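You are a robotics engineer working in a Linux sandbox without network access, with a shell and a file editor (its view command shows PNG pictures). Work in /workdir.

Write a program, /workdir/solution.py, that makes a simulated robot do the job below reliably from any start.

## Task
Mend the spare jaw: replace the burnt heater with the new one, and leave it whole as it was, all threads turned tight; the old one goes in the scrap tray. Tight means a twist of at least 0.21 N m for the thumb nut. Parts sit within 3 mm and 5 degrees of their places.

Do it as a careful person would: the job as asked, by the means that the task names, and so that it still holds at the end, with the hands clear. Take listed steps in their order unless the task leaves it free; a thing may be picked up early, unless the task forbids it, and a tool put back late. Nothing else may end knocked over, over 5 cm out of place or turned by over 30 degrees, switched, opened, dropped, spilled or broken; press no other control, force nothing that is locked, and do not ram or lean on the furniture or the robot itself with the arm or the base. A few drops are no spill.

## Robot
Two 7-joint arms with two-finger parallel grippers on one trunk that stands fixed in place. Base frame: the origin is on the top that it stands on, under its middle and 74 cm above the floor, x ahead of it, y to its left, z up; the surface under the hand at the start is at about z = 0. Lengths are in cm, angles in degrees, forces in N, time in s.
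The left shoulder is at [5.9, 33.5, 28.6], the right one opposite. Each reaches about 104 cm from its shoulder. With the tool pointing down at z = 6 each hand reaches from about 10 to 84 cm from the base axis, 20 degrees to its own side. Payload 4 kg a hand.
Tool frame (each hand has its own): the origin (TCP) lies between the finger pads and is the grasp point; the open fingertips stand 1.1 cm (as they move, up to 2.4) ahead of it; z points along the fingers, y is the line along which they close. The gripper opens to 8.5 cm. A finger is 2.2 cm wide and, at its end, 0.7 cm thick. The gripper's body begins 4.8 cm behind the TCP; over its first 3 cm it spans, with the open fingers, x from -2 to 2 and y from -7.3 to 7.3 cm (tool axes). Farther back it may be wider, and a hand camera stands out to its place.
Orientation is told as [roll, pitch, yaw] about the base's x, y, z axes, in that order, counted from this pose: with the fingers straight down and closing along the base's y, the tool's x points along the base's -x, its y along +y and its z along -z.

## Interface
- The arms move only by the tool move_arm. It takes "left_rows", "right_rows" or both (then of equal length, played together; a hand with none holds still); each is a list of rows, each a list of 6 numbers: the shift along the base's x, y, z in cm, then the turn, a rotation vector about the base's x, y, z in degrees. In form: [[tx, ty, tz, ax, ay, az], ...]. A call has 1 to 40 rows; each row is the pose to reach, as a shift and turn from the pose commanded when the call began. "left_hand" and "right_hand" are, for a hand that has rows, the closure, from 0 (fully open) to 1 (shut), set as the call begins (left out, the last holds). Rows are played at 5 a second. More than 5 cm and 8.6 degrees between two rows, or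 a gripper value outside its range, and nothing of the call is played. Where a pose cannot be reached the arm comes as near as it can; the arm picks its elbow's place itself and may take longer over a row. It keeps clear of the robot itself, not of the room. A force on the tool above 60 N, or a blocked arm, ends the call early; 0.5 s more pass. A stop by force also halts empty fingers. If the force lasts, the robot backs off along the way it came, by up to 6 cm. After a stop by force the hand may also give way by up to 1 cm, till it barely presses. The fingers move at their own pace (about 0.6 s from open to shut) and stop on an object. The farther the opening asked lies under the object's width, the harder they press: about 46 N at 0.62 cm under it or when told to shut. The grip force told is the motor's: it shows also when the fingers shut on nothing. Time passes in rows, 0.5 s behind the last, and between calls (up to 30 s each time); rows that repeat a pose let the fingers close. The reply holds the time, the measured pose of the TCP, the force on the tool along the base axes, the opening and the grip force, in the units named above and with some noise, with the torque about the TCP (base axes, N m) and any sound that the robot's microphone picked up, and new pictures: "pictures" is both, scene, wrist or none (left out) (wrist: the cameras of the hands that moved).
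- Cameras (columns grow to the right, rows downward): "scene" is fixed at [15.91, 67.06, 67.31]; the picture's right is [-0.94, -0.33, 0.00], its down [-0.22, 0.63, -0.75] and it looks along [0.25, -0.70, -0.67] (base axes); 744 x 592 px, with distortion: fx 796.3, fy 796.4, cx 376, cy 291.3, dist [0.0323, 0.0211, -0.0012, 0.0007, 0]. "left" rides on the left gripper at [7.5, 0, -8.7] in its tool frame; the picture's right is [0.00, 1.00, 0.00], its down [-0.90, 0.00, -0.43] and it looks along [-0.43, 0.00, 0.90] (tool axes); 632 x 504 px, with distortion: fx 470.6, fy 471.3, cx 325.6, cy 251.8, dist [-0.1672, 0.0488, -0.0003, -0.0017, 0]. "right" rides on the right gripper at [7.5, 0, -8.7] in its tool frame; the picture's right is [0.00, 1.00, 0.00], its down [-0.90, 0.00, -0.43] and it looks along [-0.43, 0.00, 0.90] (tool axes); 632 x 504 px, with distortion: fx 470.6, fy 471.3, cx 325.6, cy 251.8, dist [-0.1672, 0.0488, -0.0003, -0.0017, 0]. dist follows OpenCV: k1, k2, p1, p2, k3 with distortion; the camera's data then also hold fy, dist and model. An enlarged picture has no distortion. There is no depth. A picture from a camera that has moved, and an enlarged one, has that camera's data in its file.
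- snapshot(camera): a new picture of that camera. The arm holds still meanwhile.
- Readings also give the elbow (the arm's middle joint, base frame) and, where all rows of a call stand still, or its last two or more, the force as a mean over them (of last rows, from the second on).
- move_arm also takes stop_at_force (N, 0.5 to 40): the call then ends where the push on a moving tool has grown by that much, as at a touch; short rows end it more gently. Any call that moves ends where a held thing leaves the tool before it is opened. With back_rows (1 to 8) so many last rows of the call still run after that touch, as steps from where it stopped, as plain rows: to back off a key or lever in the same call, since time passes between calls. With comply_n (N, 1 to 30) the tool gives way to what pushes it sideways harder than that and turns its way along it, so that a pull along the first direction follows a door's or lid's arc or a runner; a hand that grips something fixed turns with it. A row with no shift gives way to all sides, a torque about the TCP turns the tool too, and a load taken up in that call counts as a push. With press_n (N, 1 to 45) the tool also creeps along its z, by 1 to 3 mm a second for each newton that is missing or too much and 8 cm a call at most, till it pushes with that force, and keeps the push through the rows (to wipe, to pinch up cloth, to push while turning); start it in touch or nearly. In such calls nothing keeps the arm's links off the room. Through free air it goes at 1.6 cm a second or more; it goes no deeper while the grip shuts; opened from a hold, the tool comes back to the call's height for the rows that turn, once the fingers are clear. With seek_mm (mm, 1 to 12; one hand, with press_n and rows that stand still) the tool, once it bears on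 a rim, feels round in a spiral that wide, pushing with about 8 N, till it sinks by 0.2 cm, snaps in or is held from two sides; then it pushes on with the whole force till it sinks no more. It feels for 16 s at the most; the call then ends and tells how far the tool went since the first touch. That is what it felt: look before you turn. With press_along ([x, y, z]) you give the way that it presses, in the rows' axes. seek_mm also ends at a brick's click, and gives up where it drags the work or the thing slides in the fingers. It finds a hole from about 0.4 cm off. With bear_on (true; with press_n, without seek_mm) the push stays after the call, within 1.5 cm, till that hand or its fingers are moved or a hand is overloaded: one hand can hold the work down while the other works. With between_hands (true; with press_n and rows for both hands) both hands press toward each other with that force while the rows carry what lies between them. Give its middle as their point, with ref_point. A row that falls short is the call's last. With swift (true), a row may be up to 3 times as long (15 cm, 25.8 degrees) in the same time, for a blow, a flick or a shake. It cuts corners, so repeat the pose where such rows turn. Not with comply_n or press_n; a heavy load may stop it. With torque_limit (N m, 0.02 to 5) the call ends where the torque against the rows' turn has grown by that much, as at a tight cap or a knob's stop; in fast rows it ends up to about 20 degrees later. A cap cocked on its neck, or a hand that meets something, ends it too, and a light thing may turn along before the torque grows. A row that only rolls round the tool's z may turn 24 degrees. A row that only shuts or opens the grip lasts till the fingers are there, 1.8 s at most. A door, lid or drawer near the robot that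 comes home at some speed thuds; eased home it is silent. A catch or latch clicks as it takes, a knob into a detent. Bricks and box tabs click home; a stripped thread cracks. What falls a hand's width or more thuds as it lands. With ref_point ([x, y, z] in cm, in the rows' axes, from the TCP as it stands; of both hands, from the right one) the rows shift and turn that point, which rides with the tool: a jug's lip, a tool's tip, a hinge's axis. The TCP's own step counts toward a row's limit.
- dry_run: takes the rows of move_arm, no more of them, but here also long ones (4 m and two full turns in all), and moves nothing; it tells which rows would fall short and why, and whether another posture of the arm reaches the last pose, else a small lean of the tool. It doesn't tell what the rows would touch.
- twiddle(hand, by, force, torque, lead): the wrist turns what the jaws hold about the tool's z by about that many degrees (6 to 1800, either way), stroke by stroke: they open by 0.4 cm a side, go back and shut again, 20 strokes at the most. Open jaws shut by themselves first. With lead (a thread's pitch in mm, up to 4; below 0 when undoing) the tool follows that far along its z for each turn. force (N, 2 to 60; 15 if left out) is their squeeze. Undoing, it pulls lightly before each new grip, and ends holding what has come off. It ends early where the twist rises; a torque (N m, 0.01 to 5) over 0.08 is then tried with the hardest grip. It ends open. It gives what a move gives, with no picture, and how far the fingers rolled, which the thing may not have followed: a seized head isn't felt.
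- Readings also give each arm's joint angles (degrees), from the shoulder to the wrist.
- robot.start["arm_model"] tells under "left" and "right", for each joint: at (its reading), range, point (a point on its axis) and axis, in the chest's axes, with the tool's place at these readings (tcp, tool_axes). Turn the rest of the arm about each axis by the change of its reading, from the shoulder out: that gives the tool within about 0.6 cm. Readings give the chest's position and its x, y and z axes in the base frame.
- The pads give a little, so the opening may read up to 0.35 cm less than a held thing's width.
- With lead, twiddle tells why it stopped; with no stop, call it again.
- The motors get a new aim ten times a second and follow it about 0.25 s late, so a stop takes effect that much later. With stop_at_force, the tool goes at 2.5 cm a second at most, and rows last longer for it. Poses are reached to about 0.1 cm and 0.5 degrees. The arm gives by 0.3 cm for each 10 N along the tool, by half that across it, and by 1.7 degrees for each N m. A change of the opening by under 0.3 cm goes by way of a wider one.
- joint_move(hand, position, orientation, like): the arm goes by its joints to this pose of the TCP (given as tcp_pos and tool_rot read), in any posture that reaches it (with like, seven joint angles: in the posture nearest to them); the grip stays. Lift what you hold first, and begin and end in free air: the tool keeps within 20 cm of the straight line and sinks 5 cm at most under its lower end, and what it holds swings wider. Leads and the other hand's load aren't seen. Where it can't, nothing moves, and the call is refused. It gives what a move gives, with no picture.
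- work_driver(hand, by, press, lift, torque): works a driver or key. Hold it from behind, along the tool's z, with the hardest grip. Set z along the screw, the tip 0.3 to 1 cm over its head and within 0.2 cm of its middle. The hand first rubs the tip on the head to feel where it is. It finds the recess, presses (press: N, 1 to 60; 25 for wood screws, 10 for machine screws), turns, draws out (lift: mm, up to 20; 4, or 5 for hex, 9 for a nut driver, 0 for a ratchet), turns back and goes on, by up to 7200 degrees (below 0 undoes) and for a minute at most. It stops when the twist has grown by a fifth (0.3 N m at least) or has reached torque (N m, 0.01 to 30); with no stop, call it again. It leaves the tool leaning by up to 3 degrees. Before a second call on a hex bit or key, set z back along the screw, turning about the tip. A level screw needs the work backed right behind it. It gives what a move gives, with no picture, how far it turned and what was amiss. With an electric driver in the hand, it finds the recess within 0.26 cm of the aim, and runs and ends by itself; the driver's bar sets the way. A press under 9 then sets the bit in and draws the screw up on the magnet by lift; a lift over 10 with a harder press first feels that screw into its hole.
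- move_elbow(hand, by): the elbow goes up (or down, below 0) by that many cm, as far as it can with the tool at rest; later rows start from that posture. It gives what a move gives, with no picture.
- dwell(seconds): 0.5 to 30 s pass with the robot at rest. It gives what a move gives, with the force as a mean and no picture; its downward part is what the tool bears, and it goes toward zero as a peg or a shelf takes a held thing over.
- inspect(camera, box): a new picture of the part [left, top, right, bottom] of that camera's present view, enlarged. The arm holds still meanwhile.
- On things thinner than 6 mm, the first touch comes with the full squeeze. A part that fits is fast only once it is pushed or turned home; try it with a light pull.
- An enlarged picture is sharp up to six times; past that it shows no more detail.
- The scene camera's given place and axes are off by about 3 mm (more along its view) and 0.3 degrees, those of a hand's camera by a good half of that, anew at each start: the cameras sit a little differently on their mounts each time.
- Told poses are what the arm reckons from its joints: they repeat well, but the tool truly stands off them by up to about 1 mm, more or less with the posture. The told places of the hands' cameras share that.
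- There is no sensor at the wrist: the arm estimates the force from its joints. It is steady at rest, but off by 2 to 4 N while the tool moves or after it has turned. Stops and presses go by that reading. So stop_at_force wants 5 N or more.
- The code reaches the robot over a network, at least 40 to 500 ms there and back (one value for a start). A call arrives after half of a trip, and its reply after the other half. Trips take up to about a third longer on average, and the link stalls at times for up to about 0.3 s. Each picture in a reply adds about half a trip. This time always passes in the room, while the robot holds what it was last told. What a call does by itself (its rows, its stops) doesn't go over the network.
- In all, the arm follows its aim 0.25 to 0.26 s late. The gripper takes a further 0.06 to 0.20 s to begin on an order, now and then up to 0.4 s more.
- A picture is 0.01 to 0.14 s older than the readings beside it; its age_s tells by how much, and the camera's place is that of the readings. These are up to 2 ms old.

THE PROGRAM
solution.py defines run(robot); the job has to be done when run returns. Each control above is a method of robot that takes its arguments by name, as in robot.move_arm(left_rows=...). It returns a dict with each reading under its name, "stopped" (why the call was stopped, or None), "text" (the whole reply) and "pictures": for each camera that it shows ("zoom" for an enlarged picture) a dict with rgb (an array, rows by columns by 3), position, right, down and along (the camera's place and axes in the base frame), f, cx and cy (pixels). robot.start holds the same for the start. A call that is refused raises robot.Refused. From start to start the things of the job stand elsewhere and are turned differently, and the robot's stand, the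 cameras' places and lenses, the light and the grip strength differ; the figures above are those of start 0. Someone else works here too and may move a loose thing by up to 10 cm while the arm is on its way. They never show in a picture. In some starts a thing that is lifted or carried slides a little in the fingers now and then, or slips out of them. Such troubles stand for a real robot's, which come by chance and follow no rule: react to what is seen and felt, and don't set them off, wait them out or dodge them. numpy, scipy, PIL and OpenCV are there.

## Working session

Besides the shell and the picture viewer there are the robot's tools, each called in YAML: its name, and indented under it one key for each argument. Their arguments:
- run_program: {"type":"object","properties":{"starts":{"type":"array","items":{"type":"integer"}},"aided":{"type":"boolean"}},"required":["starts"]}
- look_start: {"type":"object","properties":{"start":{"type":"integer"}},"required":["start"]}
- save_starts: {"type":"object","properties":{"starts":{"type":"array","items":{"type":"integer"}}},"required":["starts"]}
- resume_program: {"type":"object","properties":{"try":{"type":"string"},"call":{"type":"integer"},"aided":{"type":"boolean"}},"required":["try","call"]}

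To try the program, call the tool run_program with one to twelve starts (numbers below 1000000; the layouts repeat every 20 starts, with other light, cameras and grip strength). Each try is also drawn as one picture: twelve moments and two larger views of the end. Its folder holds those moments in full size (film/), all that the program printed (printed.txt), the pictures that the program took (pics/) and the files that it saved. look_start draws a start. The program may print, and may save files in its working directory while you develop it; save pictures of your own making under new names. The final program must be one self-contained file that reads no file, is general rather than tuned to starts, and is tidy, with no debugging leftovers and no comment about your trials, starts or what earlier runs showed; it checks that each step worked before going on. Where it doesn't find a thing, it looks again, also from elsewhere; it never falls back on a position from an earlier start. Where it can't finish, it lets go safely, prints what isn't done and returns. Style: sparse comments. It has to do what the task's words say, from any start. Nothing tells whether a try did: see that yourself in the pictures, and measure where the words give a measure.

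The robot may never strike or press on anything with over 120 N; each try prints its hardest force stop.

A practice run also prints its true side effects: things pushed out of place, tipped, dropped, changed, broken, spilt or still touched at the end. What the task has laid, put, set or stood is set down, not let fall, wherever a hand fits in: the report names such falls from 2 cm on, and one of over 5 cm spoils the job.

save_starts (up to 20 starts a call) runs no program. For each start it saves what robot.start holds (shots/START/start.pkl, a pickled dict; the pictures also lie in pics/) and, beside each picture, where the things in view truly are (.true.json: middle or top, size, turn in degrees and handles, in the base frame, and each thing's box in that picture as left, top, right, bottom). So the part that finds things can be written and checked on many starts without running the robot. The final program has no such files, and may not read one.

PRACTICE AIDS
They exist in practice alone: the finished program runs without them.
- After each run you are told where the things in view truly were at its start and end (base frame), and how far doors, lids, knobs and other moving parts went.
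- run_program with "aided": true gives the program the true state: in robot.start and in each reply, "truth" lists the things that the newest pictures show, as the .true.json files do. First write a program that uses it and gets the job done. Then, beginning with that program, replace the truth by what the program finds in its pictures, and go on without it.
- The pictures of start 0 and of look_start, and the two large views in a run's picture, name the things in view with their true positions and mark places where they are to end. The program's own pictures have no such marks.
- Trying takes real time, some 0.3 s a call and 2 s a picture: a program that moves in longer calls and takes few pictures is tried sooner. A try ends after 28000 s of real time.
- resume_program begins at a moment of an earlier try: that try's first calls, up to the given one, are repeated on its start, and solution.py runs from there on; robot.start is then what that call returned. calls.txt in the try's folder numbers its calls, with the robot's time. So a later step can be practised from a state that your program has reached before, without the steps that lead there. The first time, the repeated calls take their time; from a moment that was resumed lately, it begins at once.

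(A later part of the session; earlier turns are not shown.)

```bash
cd /workdir && cat src/room.py src/plan.py src/arm.py
```

```text
@dataclass
class Box:
    """An upright box that stands on the bench."""
    place: np.ndarray
    half: tuple
    top: float

    def __post_init__(self):
        self.rot, self.origin = frame(self.place)

    def distance(self, points):
        beyond = np.abs((points - self.origin) @ self.rot) - [*self.half, self.top]
        return np.linalg.norm(np.maximum(beyond, 0), axis=-1)


def boxes_at(place, blocks):
    return [Box(place + axes(place[2]) @ [x, y, 0], half, top) for x, y, *half, top in blocks]


def jaw_boxes(place):
    """The plate, the brass body and the terminal block."""
    return boxes_at(place, [(0, 0.24, *PLATE_HALF, 0.8), (0, 0, 8.3, 2.5, 4.0), (0, 3.6, 2.7, 1.1, 3.0)])


def tray_boxes(place):
    x, y = np.array(TRAY_HALF) - 0.2
    walls = [(side * x, 0, 0.2, y, 3.0) for side in (-1, 1)] + [(0, side * y, x, 0.2, 3.0) for side in (-1, 1)]
    return boxes_at(place, [(0, 0, x, y, TRAY_FLOOR), *walls])


def part_box(kind, pose):
    return Box(pose[[0, 1, 3]], (kind.rest(pose[4] + 90), kind.half[1]), pose[2] + kind.rest(pose[4]))


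class Room:
    """What stands round the arms: boxes for known things, and a height map for the rest.

    The map starts high and is carved down wherever a picture shows bare bench.
    """
    CORNER = np.array([-25.0, -70.0, 0.0])
    UNSEEN = 30

    def __init__(self):
        self.cells = np.moveaxis(np.mgrid[:130, :141, :1], 0, -1)[:, :, 0] + self.CORNER
        self.height = np.full(self.cells.shape[:2], self.UNSEEN)
        self.things = {"mast": [Box(np.array([-1.8, 0, 0]), (9.5, 2.9), 11.5), Box(np.zeros(3), (4.6, 4.6), 7.0)]}
        self.back, self.wall = np.zeros(3), np.inf
        self.field = None

    def note(self, owner, boxes):
        self.things[owner] = boxes
        self.field = None

    def carve(self, view):
        bare = cv2.erode(view.table, np.ones((3, 3), np.uint8))
        for level in range(0, self.UNSEEN, 2):
            points = self.cells + UP * level
            free = (view.sample(bare, view.project(points)) > 0.8) & view.sees(points)
            self.height[free] = np.minimum(self.height[free], level)
        self.field = None

    def put_wall(self, back):
        """Take a wall to stand where the bench ends in this direction."""
        self.back, self.wall = back, np.percentile(self.cells[self.height == 0] @ back, 99.5) - 3

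    def gap_to_things(self, points, without=()):
        boxes = chain(*(boxes for owner, boxes in self.things.items() if owner not in without))
        return np.min([box.distance(points) for box in boxes], 0)

    def is_open(self, points):
        """Which points are over or beside bare bench or a known thing, and not on some large unknown one."""
        near = ndimage.binary_dilation((self.height <= 2) | (self.gap_to_things(self.cells) < 1), np.ones((3, 3)))
        cells = np.clip(np.rint(points - self.CORNER).astype(int)[..., :2], 0, np.array(near.shape) - 1)
        return near[cells[..., 0], cells[..., 1]]

    def gaps(self, points, fingers, floor, spared):
        """How far each point is from everything.

        Points of the fingers may come near the bench, the spared things and whatever is lower than their floor.
        """
        if self.field is None:
            height = ndimage.grey_opening(np.where(self.gap_to_things(self.cells) < 2.0, 0, self.height), 3)
            height[height <= 2] = -1
            self.field = ndimage.distance_transform_edt(np.arange(self.UNSEEN + 15) > height[..., None])
        gaps = ndimage.map_coordinates(self.field, np.moveaxis(points - self.CORNER, -1, 0), order=1, mode="nearest")
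        gaps = np.minimum(gaps, self.wall - points @ self.back)
        for owner, boxes in self.things.items():
            for box in boxes:
                rows = points[..., 2].min(1) < box.top + 6
                exempt = fingers & ((floor[rows, None] > box.top) | (owner in spared))
                gaps[rows] = np.where(exempt, gaps[rows], np.minimum(gaps[rows], box.distance(points[rows])))
        return np.where(fingers, gaps, np.minimum(gaps, points[..., 2]))

    def spots(self, part, near, yaws, length):
        """Places on bare bench for a part, with the free width round each."""
        breadth = part.kind.half[1]
        bare = ndimage.grey_opening(self.height, 2) == 0
        free = np.minimum(ndimage.distance_transform_edt(bare), self.gap_to_things(self.cells, [part]))
        cells = self.cells[::2, ::2].reshape(-1, 3)
        cells = cells[np.linalg.norm(cells[:, :2] - near, axis=1) < 32]
        places = np.vstack([at_height(cells, yaw) for yaw in yaws])
        along = np.stack([cos(places[:, 2]), sin(places[:, 2])])
        spine = places[:, :2].T[..., None] + along[..., None] * np.linspace(-1, 1, 7) * max(length - breadth, 0)
        width = ndimage.map_coordinates(free, spine - self.CORNER[:2, None, None], order=1).min(1) - breadth
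        return places[width > 2.5], width[width > 2.5]


TIP = 2.35
CARRY = 12.4
HIGH = 38.0
WIDE = 8.6
CAMERA = np.array([7.5, 0.0, -8.8])
PARKED = np.array([0.0, -20.0, 0.0, 75.0, 0.0, 60.0, 90.0])
POLE = np.c_[np.linspace([-0.5, 0, 13], [-22, 0, 92], 20), np.full(20, 3.0)]
SPHERES = [2, 10, 5, 8]
LEAST_GAP = np.repeat([0.0, -0.15, 0.5, 0.5], SPHERES)
WANTED_GAP = np.repeat([1.6, 0.8, 3.5, 3.5], SPHERES)


def hand_spheres(opening, load):
    """Spheres (x, y, z, radius) in the tool's frame: the two ends of the load, the fingers and the body."""
    finger = [(x, 0.35, TIP - 0.4, 0.4) for x in (-0.7, 0.7)] + [(x, 0.7, 0.3, 0.75) for x in (-0.4, 0.4)]
    finger += [(0, 1.2, -1.5, 1.5)]
    fingers = [(x, side * (opening / 2 + y), z, radius) for x, y, z, radius in finger for side in (-1, 1)]
    body = [(0, y, -6.8, 2.4) for y in (-5, 0, 5)] + [(-0.8, 0, -11, 4.6), (7.5, 0, -10.8, 3.0)]
    return np.array([(*end, 0.8) for end in load] + fingers + body)


def link_centres(points):
    return np.concatenate([points[:, 2:7], (points[:, [2, 3, 5]] + points[:, [3, 4, 6]]) / 2], 1)


@dataclass
class Plan:
    """A route of hand poses. With a posture, the arm swings into it first."""
    cost: float
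    arm: "Arm"
    posture: np.ndarray
    route: np.ndarray
    index: int


class Planner:
    """Picks, out of many routes, those that one arm can follow with room to spare."""

    def __init__(self, joints, other, sign, room):
        self.joints, self.sign, self.room = joints, sign, room
        self.shoulder = joints.points[0, :2]
        self.failures = []
        parked = other.frames(PARKED[None])[0]
        bases = [(*arm.points[0, :2], z, 6.0) for arm in (joints, other) for z in (4, 12, 20, 28)]
        self.body = np.vstack([POLE, bases, np.c_[link_centres(parked)[0], np.full(8, 6.0)], [*parked[0, 7], 10.0]])

    def azimuth(self, poses):
        away = poses[..., :2] - self.shoulder
        return np.degrees(np.arctan2(away[..., 1], away[..., 0]))

    def off_middle(self, poses):
        """How far the hand is turned from the middle of its wrist's range."""
        return poses[..., 3] - self.azimuth(poses) - 180

    def unwind(self, routes):
        """Shift the yaws by full turns into the wrist's range; a turn on the spot keeps its size and sense."""
        routes = np.array(routes, float)
        shifts = wrap(self.off_middle(routes)) - self.off_middle(routes)
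        for i in range(1, routes.shape[1]):
            on_the_spot = (routes[:, i, :2] == routes[:, i - 1, :2]).all(1)
            shifts[on_the_spot, i] = shifts[on_the_spot, i - 1]
        routes[..., 3] += shifts
        return routes

    def ready(self, poses):
        """High poses in front of the robot, from which these poses can be approached."""
        reach = np.clip(np.linalg.norm(poses[:, :2] - self.shoulder, axis=1), 32, 46)
        azimuth = np.clip(self.azimuth(poses), -55, 55)
        place = self.shoulder + reach[:, None] * np.c_[cos(azimuth), sin(azimuth)]
        return pose_at(np.c_[place, poses[:, 3]], HIGH)

    def postures(self, poses, swivel):
        q = np.tile([0.0, 30, 0, 90, 0, 60, 0], (len(poses), 1))
        q[:, 0], q[:, 6] = -self.sign * self.azimuth(poses), -self.sign * self.off_middle(poses)
        rot = tool_axes(poses[:, 3], poses[:, 4])
        for share in np.minimum(np.arange(12) / 6, 1):
            q[:, 2] = swivel * share
            q, _ = self.joints.step(q, poses[:, :3], rot, np.array([1.0, 1, 0, 1, 1, 1, 1]))
        return q

    def clearance(self, q, tcp, rot, hands, spared):
        """The gap round each sphere of the hand and the arm. The load counts only when it is over the jaw's height."""
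        centres = tcp[:, None] + hands[..., :3] @ np.swapaxes(rot, 1, 2)
        centres = np.concatenate([centres, link_centres(self.joints.frames(q)[0])], 1)
        floor = tcp[:, 2] + TIP * rot[:, 2, 2] - 1.1 * np.abs(rot[:, 2, 0])
        to_room = self.room.gaps(centres, LEAST_GAP <= 0, floor, spared)
        to_body = cdist(centres.reshape(-1, 3), self.body[:, :3]) - self.body[:, 3]
        gaps = np.minimum(to_room, to_body.min(1).reshape(len(q), -1)) - np.r_[hands[0, :, 3], [5.0] * SPHERES[-1]]
        gaps[:, :2][centres[:, :2, 2] < 9.5] = np.inf
        return gaps

    def risks(self, q, routes, hands, spared):
        """Follow each route from its posture; rate how near it comes to things and to the joints' ends."""
        low, high = self.joints.limits.T
        gaps, margin = np.full((len(q), sum(SPHERES)), np.inf), np.full(len(q), np.inf)
        alive, q = np.arange(len(q)), q.copy()
        for leg in range(routes.shape[1] - 1):
            change = routes[:, leg + 1] - routes[:, leg]
            count = int(np.ceil((np.abs(change[alive]) / [5, 5, 5, 20, 10]).max(initial=0)))
            for share in np.linspace(0, 1, count + 1)[1:]:
                if not len(alive):
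                    break
                poses = routes[alive, leg] + change[alive] * share
                tcp, rot, now = poses[:, :3], tool_axes(poses[:, 3], poses[:, 4]), q[alive]
                for _ in range(3):
                    now, error = self.joints.step(now, tcp, rot)
                q[alive] = now
                slack = np.minimum(now - low, high - now) - [0, 0, 0, 0, 0, 0, 8]
                margin[alive] = np.minimum(margin[alive], np.where(error < 0.3, slack.min(1), -1))
                gaps[alive] = np.minimum(gaps[alive], self.clearance(now, tcp, rot, hands[alive], spared))
                alive = alive[(margin[alive] > 3) & (gaps[alive] > LEAST_GAP).all(1)]
        risk = 2.5 * np.maximum(WANTED_GAP - gaps, 0).sum(1) + 0.5 * np.maximum(20 - margin, 0) + np.abs(q[:, 2]) / 15
        return np.where(np.isin(np.arange(len(q)), alive), risk, np.inf)

    def choose(self, arm, routes, costs, hands, spared, thorough):
        """The best plans for these routes, from where the arm is or, with an empty hand, from a fresh posture.

        The cheapest routes are tried first, till one is good enough. A thorough search tries all, from all postures.
        """
        routes = self.unwind(routes)
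        for pose in self.failures:
            costs = costs + 15 * (np.abs(wrap(routes - pose)) < [1, 1, 1, 20, 8]).all(2).any(1)
        ready, now = self.ready(routes[:, 0]), np.tile(arm.pose, (len(routes), 1))
        entries = [(swivel, ready, ready, 6 + abs(swivel) / 10) for swivel in (0, -40, 40) if thorough or not arm.load]
        if not arm.parked:
            entries.append((np.nan, now, at_height(now, max(arm.pose[2], CARRY)), 0))
        swivels = np.repeat([entry[0] for entry in entries], len(routes))
        paths = np.vstack([np.concatenate([np.stack(entry[1:3], 1), routes], 1) for entry in entries])
        effort = np.abs(np.diff(paths, axis=1)) @ [0.03, 0.03, 0.03, 0.012, 0]
        effort = effort.sum(1) + (np.abs(self.off_middle(paths[:, 2:])).max(1) / 105) ** 4
        effort += np.concatenate([costs + entry[3] for entry in entries])

        order, plans, size = np.argsort(effort)[:5000], [], 5000 if thorough else 32
        while len(order) and not (plans and plans[0].cost < effort[order[0]] + 3 + size / 32):
            batch, order, size = order[:size], order[size:], 2 * size
            fresh = ~np.isnan(swivels[batch])
            q = np.tile(arm.joints, (len(batch), 1))
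            if fresh.any():
                q[fresh] = self.postures(paths[batch[fresh], 0], swivels[batch[fresh]])
            risks = self.risks(q, paths[batch], hands[batch % len(routes)], spared)
            plans += [Plan(effort[i] + risk, arm, posture if anew else None, paths[i, 2:], i % len(routes))
                      for i, risk, posture, anew in zip(batch, risks, q, fresh) if np.isfinite(risk)]
            plans.sort(key=lambda plan: plan.cost)
        return plans


LOOSELY = 1.3


class Arm:
    """One arm, with its camera and the pose that it was last told to take."""

    def __init__(self, robot, side, room):
        self.robot, self.side, self.reply = robot, side, robot.start
        self.sign = 1 if side == "left" else -1
        both = [Joints(robot.start["arm_model"][name], robot.start) for name in ("left", "right")[::self.sign]]
        self.planner = Planner(*both, self.sign, room)
        view = View(robot.start["pictures"][side])
        self.camera_axes, self.camera_place = view.told_axes @ self.rot, (view.told_position - self.tcp) @ self.rot
        self.mount = np.zeros(6)
        self.parked = self.calibrated = False
        self.load = None
        self.sync()

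    def reading(self, name):
        return np.array(self.reply[f"{self.side}_{name}"], float)

    @property
    def tcp(self):
        return self.reading("tcp_pos")

    @property
    def rot(self):
        return Rotation.from_euler("xyz", self.reading("tool_rot"), degrees=True).as_matrix() @ DOWN

    @property
    def joints(self):
        return self.reading("joint angles")

    @property
    def width(self):
        return float(self.reading("grip_width"))

    @property
    def lag(self):
        """How far the hand is held below the height that it was told."""
        return self.aim[2] - self.tcp[2]

    @property
    def pose(self):
        _, pitch, yaw = Rotation.from_matrix(self.aim_rot @ DOWN).as_euler("xyz", degrees=True)
        rough = self.planner.azimuth(self.aim) + 180 - self.sign * self.joints[6]
        return np.r_[self.aim, rough + wrap(yaw - rough), pitch]

    def grips(self, part, within=0.35):
        return abs(self.width - 2 * part.kind.half[1]) < within

    def sync(self):
        self.aim, self.aim_rot = self.tcp, self.rot

    def call(self, control, **arguments):
        try:
            self.reply = getattr(self.robot, control)(**arguments)
        except self.robot.Refused as refusal:
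            raise Mishap(f"{control} was refused: {refusal}") from refusal

    def rows(self, poses):
        turns = turn_between(self.aim_rot, tool_axes(poses[:, 3], poses[:, 4]))
        for before, now in zip(turns, turns[1:]):
            if np.linalg.norm(now - before) > 180:
                now *= 1 - 360 / np.linalg.norm(now)
        return np.c_[poses[:, :3] - self.aim, turns]

    def play(self, poses, opening=None, **options):
        """Run through the poses, one to a row. Tells whether the last one was reached without a stop."""
        if opening is not None:
            options[f"{self.side}_hand"] = float(np.clip(1 - opening / 8.6, 0, 1))
        self.call("move_arm", **{f"{self.side}_rows": self.rows(poses).tolist()}, **options)
        if "left the tool" in self.reply["text"]:
            self.sync()
            if self.load:
                raise Mishap("it left the fingers")
            return self.move(poses[-1], **options)
        if not self.reply["stopped"]:
            self.aim, self.aim_rot = poses[-1, :3].copy(), tool_axes(*poses[-1, 3:])
        elif "on the row's line" in self.reply["text"]:
            self.aim = at_height(self.aim, self.tcp[2])
        else:
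            self.sync()
        if self.load and not self.grips(self.load, LOOSELY):
            raise Mishap("it is no longer in the fingers")
        return not self.reply["stopped"]

    def move(self, goal, step=4.0, **options):
        start = self.pose
        count = int(np.ceil(max(np.linalg.norm((goal - start)[:3]) / step, np.hypot(*(goal - start)[3:]) / 8, 1)))
        poses = np.linspace(start, goal, count + 1)[1:]
        calls = int(np.ceil(max(count / 40, np.hypot(*(goal - start)[3:]) / 175)))
        return all(self.play(part, **options) for part in np.array_split(poses, calls))

    def go(self, goal, step=4.0, opening=None):
        """Move through free air, and make sure that the hand arrives."""
        if opening is None and np.abs(goal - self.pose).max() < 0.03:
            return
        for _ in range(3):
            if not self.move(goal, step, opening=opening):
                raise Mishap(f"the {self.side} arm was stopped on its way")
            miss, skew = self.tcp - self.aim, turn_between(self.aim_rot, self.rot)
            if np.linalg.norm(miss) < 0.2 and np.linalg.norm(skew) < 1.0:
                self.aim, self.aim_rot = self.aim + 0.3 * miss, turn(0.3 * skew) @ self.aim_rot
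                return
            self.sync()
            if "out of reach" in self.reply["text"]:
                break
        raise Mishap(f"the {self.side} arm fell short of its goal")

    def grip(self, opening):
        self.play(self.pose[None], opening)

    def lower(self, z, step=0.14, force=7):
        """Go straight down by feel. Gives the height reached."""
        for _ in range(3):
            before = self.tcp[2]
            if self.move(at_height(self.pose, z), step, stop_at_force=force):
                break
            if self.tcp[2] < z + 0.35 or self.tcp[2] > before - 0.1:
                break
        return self.tcp[2]

    def twist(self, goal, pull=0.0, wait=3, **options):
        """Roll the hand to a pose, after some still rows for the fingers. `pull` lifts it early on."""
        start = self.pose
        poses = np.linspace(start, goal, int(np.ceil(abs(goal[3] - start[3]) / 11.9)) + 2)[1:]
        poses[:, 2] += pull * np.minimum(np.arange(1, len(poses) + 1) / 3, 1)
        return self.play(np.vstack([np.tile(start, (wait, 1)), poses]), **options)

    def can_follow(self, route):
        legs = zip(np.vstack([self.pose, route]), route)
        poses = np.vstack([np.linspace(a, b, int(abs(b[3] - a[3]) / 60) + 2)[1:] for a, b in legs])
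        reply = self.robot.dry_run(**{f"{self.side}_rows": self.rows(poses).tolist()})
        return "every row is in reach" in reply["text"]

    def swing(self, posture):
        """Draw the hand up and back, then go by the joints into another posture."""
        if self.tcp[2] < HIGH - 1:
            self.move(at_height(self.pose, max(self.pose[2], CARRY)))
            self.move(self.planner.ready(self.pose[None])[0])
            if self.tcp[2] < HIGH - 8:
                self.sync()
                raise Mishap(f"the {self.side} hand cannot be drawn up")
        points, _, rot = self.planner.joints.frames(posture[None])
        orientation = Rotation.from_matrix(rot[0] @ DOWN).as_euler("xyz", degrees=True)
        self.call("joint_move", hand=self.side, position=points[0, 7].tolist(), orientation=orientation.tolist(),
                  like=posture.tolist())
        self.sync()
        self.parked = posture is PARKED

    def park(self):
        if not self.parked:
            self.swing(PARKED)

    def look(self):
        """A picture of the hand's camera, with the tool's pose at that moment."""
        view = View(self.robot.snapshot(camera=self.side)["pictures"][self.side], self.mount, self.width)
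        rot = view.told_axes.T @ self.camera_axes
        view.tool = rot, view.told_position - rot @ self.camera_place
        return view
```

```bash
cd /workdir && cat src/view.py src/edges.py src/kin.py; cat dev/episodes.py; cat build.sh
```

```text
class View:
    """A picture with its camera. `mount` corrects the camera's told place and axes."""

    def __init__(self, picture, mount=None, opening=None):
        self.rgb = np.asarray(picture["rgb"], np.float32)[..., :3]
        self.smooth = cv2.GaussianBlur(self.rgb, (0, 0), 0.8)
        self.opening, self.tool = opening, None
        self.size = np.array(self.rgb.shape[1::-1])
        self.told_position = np.array(picture["position"], float)
        told = np.array([picture["right"], picture["down"], picture["along"]])
        self.told_axes = Rotation.from_matrix(told).as_matrix()
        self.focal = np.array([picture["f"], picture.get("fy", picture["f"])])
        self.centre = np.array([picture["cx"], picture["cy"]])
        self.dist = picture.get("dist", np.zeros(5))
        self.set_mount(np.zeros(6) if mount is None else mount)
        self.sort_colours()

    def sort_colours(self):
        """Rate each pixel, from 0 to 1, as lit, green table top, red, surely bare, and yellow."""
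        red, green, blue = np.log(self.smooth + 6).transpose(2, 0, 1)
        tint = np.stack([green - red, green - blue, green])
        greenish = (tint[0] > 0.15) & (tint[1] > 0) & (tint[1] < 0.4)
        usual = np.median(tint[:, greenish], 1) if greenish.mean() > 0.02 else np.array([0.32, 0.2, 4.7])
        over_red, over_blue, light = tint - usual[:, None, None].astype(np.float32)
        self.lit = ramp(light, -1.1, -0.8)
        self.table = ramp(over_red, -0.22, -0.14) * ramp(-np.abs(over_blue), -0.3, -0.2)
        self.red = ramp(-over_red, 0.6, 0.75) * ramp(-over_blue, -0.1, 0.05)
        self.bare = np.maximum(self.table * ramp(over_red, -0.12, -0.06) * ramp(light, -0.45, -0.3), self.red)
        self.yellow = ramp(over_blue, 0.4, 0.6) * ramp(-over_red, 0.3, 0.4)

    def set_mount(self, mount):
        self.position = self.told_position + mount[:3] @ self.told_axes
        self.axes = turn(mount[3:]) @ self.told_axes

    def project(self, points):
        local = (points - self.position) @ self.axes.T
        depth = np.maximum(local[..., 2], 1e-3)
        x, y = local[..., 0] / depth, local[..., 1] / depth
        k1, k2, p1, p2, k3 = self.dist
        r2 = np.minimum(x * x + y * y, 2.0)
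        gain = 1 + r2 * (k1 + r2 * (k2 + r2 * k3))
        u = x * gain + 2 * p1 * x * y + p2 * (r2 + 2 * x * x)
        v = y * gain + 2 * p2 * x * y + p1 * (r2 + 2 * y * y)
        return np.clip(np.stack([u, v], -1) * self.focal + self.centre, -1e4, 1e4)

    def sample(self, image, pixels, outside=0.0):
        """Values of an image at a 2-D array of pixels."""
        return cv2.remap(image, pixels.astype(np.float32), None, cv2.INTER_LINEAR,
                         borderMode=cv2.BORDER_CONSTANT, borderValue=(outside,) * 3)

    def sees(self, points):
        """Which points lie in the picture and not behind the fingers."""
        pixels = self.project(points)
        inside = ((pixels > 4) & (pixels < self.size - 5)).all(-1)
        if self.opening is None:
            return inside
        side, low = np.moveaxis((pixels - self.centre) / self.focal, -1, 0)
        beyond = np.abs(side) - 0.039 * self.opening
        return inside & ~((beyond > -0.01) & (low > 0.07) & (beyond < 0.12 + 1.2 * (low - 0.07)))


@dataclass
class Edges:
    """Points on a thing's edges in its own frame, with the way that the edges run.

    Level outlines run anticlockwise. `sign` tells whether the picture gets redder (1) or less
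    red (-1) outwards; 0 is any change.
    """
    points: np.ndarray
    tangents: np.ndarray
    sign: np.ndarray

    def __add__(self, other):
        return Edges(*(np.concatenate([a, b]) for a, b in zip(vars(self).values(), vars(other).values())))

    def only(self, keep):
        return Edges(self.points[keep], self.tangents[keep], self.sign[keep])

    def facing(self, eye):
        """How far the eye stands outside each point of a level outline."""
        return ((eye - self.points) * np.cross(self.tangents, UP)).sum(1)

    def in_view(self, view, rot, origin):
        """The points in the base frame, their pixels, and the direction across the edge in the picture."""
        points = self.points @ rot.T + origin
        pixels = view.project(points)
        along = view.project(points + 0.01 * self.tangents @ rot.T) - pixels
        return points, pixels, unit(along[:, ::-1] * [-1, 1])


def lines(starts, ends, step=0.2, sign=0, least=8):
    points, tangents = [], []
    for start, end in zip(np.array(starts, float), np.array(ends, float)):
        length = np.linalg.norm(end - start)
        trim = min(0.2, length / 8)
        run = np.linspace(trim, length - trim, int(max(least, (length - 2 * trim) / step)))[:, None]
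        points.append(start + run * unit(end - start))
        tangents.append(0 * run + unit(end - start))
    return Edges(np.vstack(points), np.vstack(tangents), np.full(sum(map(len, points)), sign))


def corners(half_x, half_y, z, centre=(0, 0)):
    return np.array([[1, 1, 0], [-1, 1, 0], [-1, -1, 0], [1, -1, 0]]) * [half_x, half_y, 0] + [*centre, z]


def loop(points, step=0.2, sign=0):
    return lines(points, np.roll(points, -1, 0), step, sign)


def circle(radius, z, centre=(0, 0), count=48):
    spokes = axes(np.linspace(0, 360, count, endpoint=False))
    return Edges(spokes[..., 0] * radius + [*centre, z], spokes[..., 1], np.zeros(count, int))


def hidden(points, eye, boxes):
    """Which points have one of the boxes (low corner, high corner) between them and the eye."""
    ray = eye - points
    ray = np.where(np.abs(ray) < 1e-9, 1e-9, ray)
    result = np.zeros(len(points), bool)
    for box in boxes:
        a, b = (np.array(box)[:, None] - points) / ray
        enter, leave = np.minimum(a, b).max(1), np.maximum(a, b).min(1)
        result |= (enter < leave) & (leave > 0) & (enter < 1)
    return result


def match_edges(view, edges, rot, origin, reach):
    """For each edge point in sight, the nearby pixel on a picture edge that runs the same way."""
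    points, pixels, normals = edges.in_view(view, rot, origin)
    steps = np.arange(-reach - 1, reach + 1.1, 0.5)
    profile = view.sample(view.smooth, pixels[:, None] + normals[:, None] * steps[:, None])
    slope = profile[:, 2:] - profile[:, :-2]
    signed = edges.sign[:, None] * (slope[..., 0] - slope[..., 1])
    strength = np.where(edges.sign[:, None] == 0, np.linalg.norm(slope, axis=2), signed)
    steps = steps[1:-1]
    peaks = (strength[:, 1:-1] >= strength[:, 2:]) & (strength[:, 1:-1] > strength[:, :-2])
    rating = peaks * np.sqrt(np.maximum(strength[:, 1:-1], 0)) * np.exp(-0.5 * (steps[1:-1] / reach) ** 2)
    best, rows = rating.argmax(1) + 1, np.arange(len(points))
    before, peak, after = (strength[rows, best + k] for k in (-1, 0, 1))
    offset = steps[best] + 0.25 * (before - after) / np.minimum(before - 2 * peak + after, -1e-6)
    seen = view.sees(points)
    weight = np.where(rating.max(1) > 0, np.clip((peak - 2) / 6, 0, 1), 0)
    return edges.points[seen], (pixels + normals * offset[:, None])[seen], normals[seen], weight[seen]


def fit_edges(targets, guess, spread, reaches, tolerance=1.0):
    """Adjust some values till the edges of each target (view, shape, place) meet those of its picture.

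    `place(values, view)` gives the shape's pose. Returns the values and the share of edge points that fit.
    """
    values = guess = np.array(guess, float)

    def misses(values, matches):
        parts = []
        for (view, _, place), (points, pixels, normals, _) in zip(targets, matches):
            rot, origin = place(values, view)
            parts.append(((view.project(points @ rot.T + origin) - pixels) * normals).sum(1))
        return np.concatenate(parts)

    for reach in reaches:
        matches = []
        for view, shape, place in targets:
            rot, origin = place(values, view)
            matches.append(match_edges(view, shape((view.position - origin) @ rot), rot, origin, reach))
        weight = np.concatenate([match[3] for match in matches])
        if len(weight) < 12:
            return values, 0.0

        def cost(values):
            miss = misses(values, matches) * 4 / reach
            return np.r_[weight * np.sign(miss) * np.sqrt(np.log1p(miss ** 2)), (values - guess) / spread]

        values = least_squares(cost, values, x_scale=spread, max_nfev=15).x
    return values, float(np.mean(weight * (np.abs(misses(values, matches)) < tolerance)))


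class Joints:
    """The joints of one arm. All methods work on batches of postures."""

    def __init__(self, model, start):
        chest, origin = np.array(start["chest axes"]), np.array(start["chest position"])
        self.zero = np.array(model["at"])
        self.limits = np.array(model["range"])
        self.axes = np.array(model["axis"]) @ chest
        self.axes /= np.linalg.norm(self.axes, axis=1, keepdims=True)
        self.points = np.array(model["point"] + [model["tcp"]]) @ chest + origin
        self.tool = Rotation.from_matrix((np.array(model["tool_axes"]) @ chest).T).as_matrix()
        self.skew = np.cross(np.eye(3), self.axes[:, None])

    def frames(self, q):
        angles = np.radians(q - self.zero)[:, :, None, None]
        turns = np.eye(3) + np.sin(angles) * self.skew + (1 - np.cos(angles)) * (self.skew @ self.skew)
        rot = np.tile(np.eye(3), (len(q), 1, 1))
        points, axes = [np.tile(self.points[0], (len(q), 1))], []
        for i in range(7):
            axes.append(rot @ self.axes[i])
            rot = rot @ turns[:, i]
            points.append(points[-1] + rot @ (self.points[i + 1] - self.points[i]))
        return np.stack(points, 1), np.stack(axes, 1), rot @ self.tool

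    def step(self, q, pos, rot, free=np.ones(7)):
        """One least-motion step towards a pose; also gives how far off the pose was."""
        points, axes, now = self.frames(q)
        lever = np.cross(axes, points[:, 7:] - points[:, :7]) / 30
        jac = np.concatenate([lever, axes], 2) * free[:, None]
        error = np.hstack([(pos - points[:, 7]) / 30, np.radians(turn_between(now, rot))])
        gram = np.swapaxes(jac, 1, 2) @ jac + 1e-4 * np.eye(6)
        move = np.degrees(jac @ np.linalg.solve(gram, error[..., None]))[..., 0]
        move /= np.maximum(1, np.abs(move).max(1, keepdims=True) / 25)
        return q + move, 30 * np.linalg.norm(error, axis=1)


"""episodes(run): every find() of a traced run, with the triples of views that it took"""
def episodes(run):
    d = '/workdir/runs/' + run
    L = open(d + '/log.txt').read().split('\n')
    files = sorted((f for f in glob.glob(d + '/pics/*.png') if '/000_' not in f), key=lambda f: int(f.split('/')[-1].split('_')[0]))
    k, out, cur, snaps = -1, [], None, []
    for n, l in enumerate(L, 1):
        if re.match(r'#\d+ snap', l): k += 1; snaps.append(files[k])
        if l.startswith('MOUNT'):
            side = l.split()[1]; mount, jaw = [np.array(json.loads(x)) for x in re.findall(r'\[[^]]*\]', l)]
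        m = re.match(r'>> find (.*)<(.*?) (\[.*\]|None)>', l)
        if m and m[3] != 'None':
            cur = dict(run=run[-3:], line=n, name=m[1], place=m[2], pose=np.array(json.loads(m[3])), triples=[], mount=mount, jaw=jaw, side=side, result=None); out.append(cur)
        m = re.match(r'  = locate (\d) .*? (\[.*?\]) ([0-9.]+) (?:\(.*?\) )?-> (.*)', l)
        if m and cur:
            b = re.match(r'\(\((\[.*?\]) ([0-9.]+)', m[4])
            cur['triples'].append(dict(files=snaps[-int(m[1]):], centre=np.array(json.loads(m[2])), radius=float(m[3]), best=(np.array(json.loads(b[1])), float(b[2])) if b else (None, 0)))
        m = re.match(r'  = settle .*? (\[.*?\]) ->', l)
        if m and cur: cur['result'] = np.array(json.loads(m[1]))
    return out
def views_at(e, i=0): return [View(load(f), e['mount'] if e['side'] in f.split('/')[-1] else None, 8.5) for f in e['triples'][i]['files']]
def draw(v, k, pose, s, size=300):
    rot = axes(*pose[3:]); P = v.project(k.outline((v.position - pose[:3]) @ rot).points @ rot.T + pose[:3]); u = v.project(pose[:3])
    im = cv2.getRectSubPix(v.rgb, (2 * s, 2 * s), tuple(map(float, u))); im = np.clip(cv2.resize(im, (size, size), interpolation=cv2.INTER_CUBIC), 0, 255).astype(np.uint8).copy()
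    for p in (P - u) * size / 2 / s + size / 2 - .5: cv2.circle(im, tuple(int(round(x)) for x in p), 0, (255, 0, 255), -1)
    return im
KINDS = {k.name: k for k in (NUT, SLEEVE, BAR, HEATER, BURNT)}
def pics(run):
    return {int(f.split('/')[-1].split('_')[0]): f for f in glob.glob('/workdir/runs/%s/pics/*.png' % run)}
def look(f, mount, width):
    side = f.split('_')[-1][:-4]; d = os.path.dirname(f)
    st = pickle.load(open('/workdir/shots/0/start.pkl', 'rb')); v0 = View(st['pictures'][side]); tcp = np.array(st[side + '_tcp_pos'])
    v = View(load(f), mount, width); rot = v.told_axes.T @ (v0.told_axes @ DOWN); v.tool = rot, v.told_position - rot @ ((v0.told_position - tcp) @ DOWN); return v
def recalibrate(run, nums):
    P = pics(run); V = [look(P[n], None, 8.5) for n in nums]
    found = [find_jaw([v]) for v in V]; found = [p for p in found if p is not None]
    return calibrate(V, np.r_[np.median(found, 0)[:2], found[0][2]])
#!/bin/sh
# build.sh [extra files]: join src into solution.py
cd /workdir && python - "$@" <<'P'
import sys, ast
names = [f'src/{n}.py' for n in 'head kin view edges things find room plan arm job'.split()] + sys.argv[1:]
s = '\n\n\n'.join(open(n).read().strip('\n') for n in names) + '\n'
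ast.parse(s); open('solution.py', 'w').write(s); print(s.count('\n'), 'lines')
P
```

```bash
cd /workdir && cat dev/fake.py | head -150; cat dev/fakeall.sh; cat dev/trace.py; cat dev/pre.py
```

```text
"""Crude stand-in robot: checks logic and planning only.
usage: fake.py N[,x,y,yaw][:part index,nth carry,x,y,z,yaw,pitch,roll (jaw frame)] ..."""
exec(open('/workdir/dev/pre.py').read())
HEAT={9:(24,24,60),10:(14.5,24.7,120)}
class Fake:
    class Refused(Exception): pass
    def __init__(s,n,heater=None,drop=None):
        s.start=pickle.load(open(f'/workdir/shots/{n}/start.pkl','rb')); s.t=0; T=truth(n); s.J=jaw_truth(n)
        s.ch={a:Joints(s.start['arm_model'][a],s.start) for a in ('left','right')}
        s.q={a:np.array([s.start[a+'_joint angles']],float) for a in s.ch}; s.w={a:8.5 for a in s.ch}; s.cmd={a:s.fk(a) for a in s.ch}
        h=heater or HEAT.get(n) or (*T['new heater']['centre'][:2],T['new heater']['yaw'])
        ax=axes(s.J[2])[:,0]; s.tray=s.J+25*ax; s.leaf=T['leaflet']
        s.P=[dict(k=k,c=at_height(s.J+ax*a,k.seat),R=axes(s.J[2]),th=12 if k is NUT else 0,n=0) for k,a in ((NUT,-STUD),(NUT,STUD),(SLEEVE,-STUD),(SLEEVE,STUD),(BAR,0),(BURNT,0))]
        s.P+=[dict(k=HEATER,c=at_height(h,.8),R=axes(h[2]),th=0,n=0)]
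        s.held=None; s.swings=0; s.drop=drop; s.falls=[]
    def fk(s,a): P,_,R=s.ch[a].frames(s.q[a]); return P[0,7],R[0]
    def low(s,h):
        z=np.abs(h['R'][2]); k=h['k']
        return h['c'][2]-(np.hypot(*z[:2])*k.half[0]+z[2]*k.half[2] if k.round else z@k.half)
    def floor(s,h):
        ax=axes(s.J[2]); L=np.abs((h['c']-s.J)@ax)[:2]; k=h['k']
        return (8.1 if k is NUT else k.seat-k.half[2]) if (L<[8,2]).all() else .5 if (np.abs((h['c']-s.tray)@ax)[:2]<[8,5]).all() else 0
    def reply(s,text='',stopped=None,dz=0):
        r=dict(time=s.t,text=text,stopped=stopped)
        for a in s.ch:
            p,R=s.fk(a); r.update({a+'_tcp_pos':(p+[0,0,dz]).round(2).tolist(),a+'_tool_rot':Rotation.from_matrix(R@DOWN).as_euler('xyz',degrees=True).round(1).tolist(),a+'_joint angles':s.q[a][0].round(1).tolist(),a+'_grip_width':s.w[a],a+'_wrist_force':0,a+'_gripper_force':40*(s.w[a]<1 or s.held is not None),a+'_moment':[0,0,0]})
        return r
    def follow(s,a,rows,q):
        p,R=s.cmd[a]; bad=False; c=s.ch[a]
        for r in rows:
            for i in range(6): q,e=c.step(q,(p+r[:3])[None],(turn(r[3:])@R)[None]); q=np.clip(q,*c.limits.T)
            bad|=e[0]>.2
        return q,bad,(p+r[:3],turn(r[3:])@R)
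    def dry_run(s,**k):
        a='left' if 'left_rows' in k else 'right'; assert len(k[a+'_rows'])<=40
        rows=np.vstack([np.zeros(6),k[a+'_rows']]); fine=[]
        for u,v in zip(rows,rows[1:]):
            for f in np.linspace(0,1,7)[1:]: fine.append(u+f*(v-u))
        return dict(text='out of reach' if s.follow(a,fine,s.q[a])[1] else 'every row is in reach')
    def move_arm(s,**k):
        a='left' if 'left_rows' in k else 'right'; rows=np.array(k[a+'_rows']); assert 1<=len(rows)<=40
        for u,v in zip(np.vstack([np.zeros(6),rows]),rows):
            d=turn_between(turn(u[3:]),turn(v[3:])); assert np.linalg.norm((v-u)[:3])<=5 and (np.linalg.norm(d)<=8.6 or np.hypot(*d[:2])<.2 and abs(d[2])<24),(u,v)
        p,R=s.cmd[a]; tip=p+TIP*R[:,2]
        if a+'_hand' in k:
            w=8.6*(1-k[a+'_hand'])
            if w>1:
                if s.held and not s.held['th']: f=s.low(s.held)-s.floor(s.held); s.held['c'][2]-=f; s.falls.append(f)
                s.held=None; s.w[a]=w
            elif not s.held:
                c=[x for x in s.P if (np.abs((tip-x['c'])@x['R'])<np.array(x['k'].half)+.3).all()]
                s.held=max(c,key=lambda x:x['c'][2]) if c else None; s.w[a]=2*(np.abs(R[:,1]@s.held['R'])@s.held['k'].half if not s.held['k'].round else s.held['k'].half[1]) if c else 0
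                if c and not s.held['k'].round:
                    L=s.held['R'].T@R[:,1]; i=np.abs(L).argmax(); s.w[a]=2*s.held['k'].half[i]; s.held['R']=Rotation.align_vectors([R[:,1]],[s.held['R'][:,i]*np.sign(L[i])])[0].as_matrix()@s.held['R']
        s.q[a],bad,s.cmd[a]=s.follow(a,rows,s.q[a]); s.t+=len(rows)/5+.8; h=s.held; dz=0; stop=None
        if h:
            d=rows[-1]; spin=round(d[5]/176)
            if h['th']>0 or (h['k'] is NUT and spin<0 and 7.8<h['c'][2]<9.1):
                h['th']-=spin
                if h['th']>12: h['th']=12; stop='torque'
                if h['th']>0: h['c'][2]=8.2+(12-h['th'])*.061; dz=min(0,h['c'][2]-.6+TIP-s.cmd[a][0][2])
            else:
                h['c']=p+d[:3]+turn(d[3:])@(h['c']-p); h['R']=turn(d[3:])@h['R']
                if np.hypot(*d[:2])>3:
                    h['n']+=1
                    if s.drop and h is s.P[int(s.drop[0])] and h['n']==s.drop[1]:
                        h['c']=axes(s.J[2])@s.drop[2:5]+at_height(s.J,0); h['R']=axes(s.J[2]+s.drop[5],*s.drop[6:]); s.held=None; s.w[a]=0; s.cmd[a]=s.fk(a)
                        return s.reply('the held thing left the tool','left')
                f=s.floor(h)-s.low(h)
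                if f>0 and 'stop_at_force' in k:
                    s.q[a],_,s.cmd[a]=s.follow(a,np.array([[0,0,f,0,0,0]]),s.q[a]); h['c'][2]+=f; return s.reply("on the row's line",'force')
        return s.reply('out of reach' if bad else '',stop,dz)
    def twiddle(s,hand,**k): s.held=None; s.w[hand]=4.2; s.cmd[hand]=s.fk(hand); return s.reply('torque asked')
    def joint_move(s,hand,like,**k): s.q[hand]=np.array([like]); s.cmd[hand]=s.fk(hand); s.t+=4; s.swings+=1; return s.reply()
    def snapshot(s,camera):
        pic=dict(s.start['pictures'][camera])
        if camera!='scene':
            p,R=s.fk(camera); t=np.radians(25.45); A=np.array([[0,1,0],[-np.cos(t),0,-np.sin(t)],[-np.sin(t),0,np.cos(t)]])@R.T
            pic.update(position=p+R@CAMERA,right=A[0],down=A[1],along=A[2])
        v=View(pic); im=np.zeros(v.rgb.shape,np.uint8)+100
        back=axes(s.J[2])[:,1]; g=np.mgrid[-14:100:4,-60:60:4].reshape(2,-1).T
        for c in g[g@back[:2]<(62 if back[0]>.5 else 42)]:
            Q=np.c_[c+np.array([[0,0],[4,0],[4,4],[0,4]]),np.zeros(4)]
            if (((Q-v.position)@v.axes[2])>8).all(): cv2.fillConvexPoly(im,v.project(Q).astype(np.int32),(80,110,90))
        def solid(Q):
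            if (((Q-v.position)@v.axes[2])>3).all(): cv2.fillConvexPoly(im,cv2.convexHull(v.project(Q).astype(np.int32)),(100,100,100))
        def box(p,h,t): solid(np.array(list(product((-h[0],h[0]),(-h[1],h[1]),(0,t))))@axes(p[2]).T+[p[0],p[1],0])
        box(s.J,PLATE_HALF,.8); box(s.J,(8.3,2.5),9); box(s.tray,TRAY_HALF,3); box((-2,0,0),(9,4),11); box((6,33,0),(5,5),25); box((6,-33,0),(5,5),25)
        for x in np.arange(-21,21,6): solid(np.array([(x+u,y,z) for u in (0,6) for y,z in ((-9.5,0),(9.5,0),(4,26.5))])@axes(s.J[2]).T+[*s.leaf['centre'][:2],0])
        for x in s.P:
            if x is not s.held: solid(np.array(list(product((-1,1),repeat=3)))*x['k'].half@x['R'].T+x['c'])
        pic['rgb']=im; return dict(text='',pictures={camera:pic})
def seen(v,p): return v.sees(np.array([[p[0],p[1],1.]]))[0]
def find_jaw(vs,*a): return F.J.copy()
def find_tray(vs,*a): return F.tray.copy() if any(seen(v,F.tray) for v in vs) else None
def calibrate(vs,j): return F.J.copy(),np.zeros(6),1
def fit_held(*a): return np.zeros(5),1
def fit_part(v,k,g,*a): return np.array(g,float),1
def part_candidates(v,k,c,r): return [(1,*x['c'][:2],np.degrees(np.arctan2(x['R'][1,0],x['R'][0,0]))) for x in F.P if x['k'] is k and x['c'][2]<1.6 and seen(v,x['c']) and np.linalg.norm(x['c'][:2]-c)<r]
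def locate(vs,k,c,r,gap,hunches):
    out=[]
    for x in F.P:
        if x['k'] is k and np.abs(x['c'][:2]-c).max()<r and len(vs)>1:
            R=x['R']
            if k.round: z=R[:,2]; e=[np.degrees(np.arctan2(z[1],z[0])),np.degrees(np.arccos(np.clip(z[2],-1,1))),0]
            else:
                e=Rotation.from_matrix(R).as_euler('xyz',degrees=True)[::-1]
                if abs(e[2])>135: e=[e[0]+180,180-e[1],wrap(e[2]+180)]
            out.append((np.r_[x['c'],e],.9))
    return out
import warnings; warnings.simplefilter('ignore')
exec(open('/workdir/dev/trace.py').read())
if __name__=='__main__':
  for arg in sys.argv[1:]:
    n,*d=arg.split(':'); n,*h=map(float,n.split(',')); n=int(n); F=Fake(n,h,list(map(float,d[0].split(','))) if d else None); os.makedirs(f'/tmp/fake/{arg}',exist_ok=True); os.chdir(f'/tmp/fake/{arg}')
    print(arg,end=' '); t=_time.process_time(); run(F); L=open('log.txt').read()
    ups=[round(x['R'][2,2],2) for x in F.P if x['k'].top]
    print('    sim %.0f cpu %.0f swings %d picks %d fall %.1f'%(F.t,_time.process_time()-t,F.swings,L.count('>> pick'),max(F.falls,default=0)),'UP' if min(ups)>.99 else ups,'costs',' '.join(a[0]+'%.0f'%float(b) for a,b in re.findall(r'approach .*Plan\((\w+) ([\d.]+)',L)[8:48]),flush=True)
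export OMP_NUM_THREADS=1; cd /workdir; (python dev/fake.py 0 1 2 3 4 5 6 7 8 9 > /tmp/a.txt & python dev/fake.py 10 11 12 13 14 15 16 17 18 19 > /tmp/b.txt; wait); cat /tmp/a.txt /tmp/b.txt | paste - - | sed 's/The jaw is mended. | CPU [0-9]* | \[\]//' | cut -c1-220


import sys, time as _time, traceback
_run = run
def _f(a): return np.round(np.asarray(a, float), 2).tolist()
_seen, _CAP = set(), 1900
def _changes(r):
    new = [str((t['name'][:6], t['centre'], t['yaw'], t['tilt'])) for t in r.get('truth', []) if 'centre' in t and 'leaf' not in t['name']]
    new = [x for x in new if x not in _seen]; _seen.update(new); return 'TRUTH ' + ' '.join(new) if new else ''
class _Proxy:
    def __init__(s, r): s._r, s.start, s.Refused, s.n = r, r.start, r.Refused, 0
    def __getattr__(s, name):
        def call(**kw):
            s.n += 1
            r = getattr(s._r, name)(**kw)
            side = kw.get('hand') or kw.get('camera') or ('left' if 'left_rows' in kw else 'right')
            known = ('time:', 'left_', 'right_', 'chest ', 'left joints allow', 'right joints allow')
            extra = ' | '.join(l[:260] for l in r['text'].split('\n') if l and not l.startswith(known))
            if name == 'snapshot':
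                print('#%d snap' % s.n, side, _changes(r))
            elif name == 'dry_run':
                if 'every row' not in extra: print('#%d DRY' % s.n, extra)
            else:
                g = lambda k: r[side + '_' + k]
                o = {k: v for k, v in kw.items() if not k.endswith('rows') and k not in ('position', 'orientation', 'like', 'hand')}
                print('#%d t%.0f' % (s.n, r['time']), name[:2], side[0], len(kw.get(side + '_rows', [])), {k[-6:]: round(v, 2) for k, v in o.items()} or '', g('tcp_pos'), g('tool_rot'), 'F', g('wrist_force'), 'Mz', g('moment')[2], 'w', g('grip_width'), 'j', [round(x) for x in g('joint angles')], ('!! ' + extra) if extra else '')
            if r.get('time', 0) > _CAP: raise RuntimeError('CAP')
            return r
        return call
def _show(v):
    if isinstance(v, Part): return '%s<%s %s>' % (v.kind.name, v.place, None if v.pose is None else _f(v.pose))
    if isinstance(v, Kind): return v.name
    if isinstance(v, Plan): return 'Plan(%s %.1f %s %s)' % (v.arm.side, v.cost, None if v.posture is None else np.round(v.posture).tolist(), np.round(v.route[:2][-1], 1).tolist())
    if isinstance(v, (str, bool, np.bool_, type(None))): return str(v)
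    if isinstance(v, (float, int, np.floating)): return '%.2f' % v
    if isinstance(v, np.ndarray): return str(_f(v)) if v.size < 10 and v.ndim == 1 else '.'
    if isinstance(v, (tuple, list)): return '(' + ' '.join(_show(x) for x in v[:4]) + ')' if not (v and isinstance(v[0], (Plan, View))) else '%d' % len(v)
    return '.'
def _wrap(f, name, before):
    def g(*a, **k):
        if before: print('>>', name, *[_show(x) for x in a if _show(x) != '.'])
        t = _time.process_time(); r = f(*a, **k); t = _time.process_time() - t
        if not before: print('  =', name, *[_show(x) for x in a if _show(x) != '.'], '->', _show(r), '(%.1fs)' % t if t > 0.5 else '')
        return r
    return g
for _n in ('bring', 'find', 'unscrew', 'tighten', 'set_down', 'fit', 'pick', 'close_on'): setattr(Job, _n, _wrap(getattr(Job, _n), _n, True))
for _n in ('approach', 'plan', 'sight', 'verify_seat', 'is_caught', 'examine', 'measure_jaw'): setattr(Job, _n, _wrap(getattr(Job, _n), _n, False))
_locate = locate
def locate(*a): return sorted(_locate(*a), key=lambda x: -x[1])
for _n in ('fit_held', 'fit_part', 'calibrate', 'find_jaw', 'find_tray', 'part_candidates', 'locate', 'settle'): globals()[_n] = _wrap(globals()[_n], _n, False)
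def run(robot):
    out = sys.stdout; sys.stdout = open('log.txt', 'w', buffering=1)
    try: _run(_Proxy(robot))
    except Exception: traceback.print_exc(file=sys.stdout)
    print('CPU %.0f' % _time.process_time())
    sys.stdout = out
    L = open('log.txt').read().split('\n')
    print(L[-3][:200], '|', L[-2], '|', [l[:60] for l in L if l.startswith(('thumb', 'spacer', 'crimp', 'new h', 'burnt'))][:4])
exec('\n'.join(open('/workdir/'+f).read() for f in ('src/head.py','src/kin.py','src/view.py','src/edges.py','src/things.py','src/find.py','src/room.py','src/plan.py','src/arm.py','src/job.py','dev/lib.py')))
import time
```

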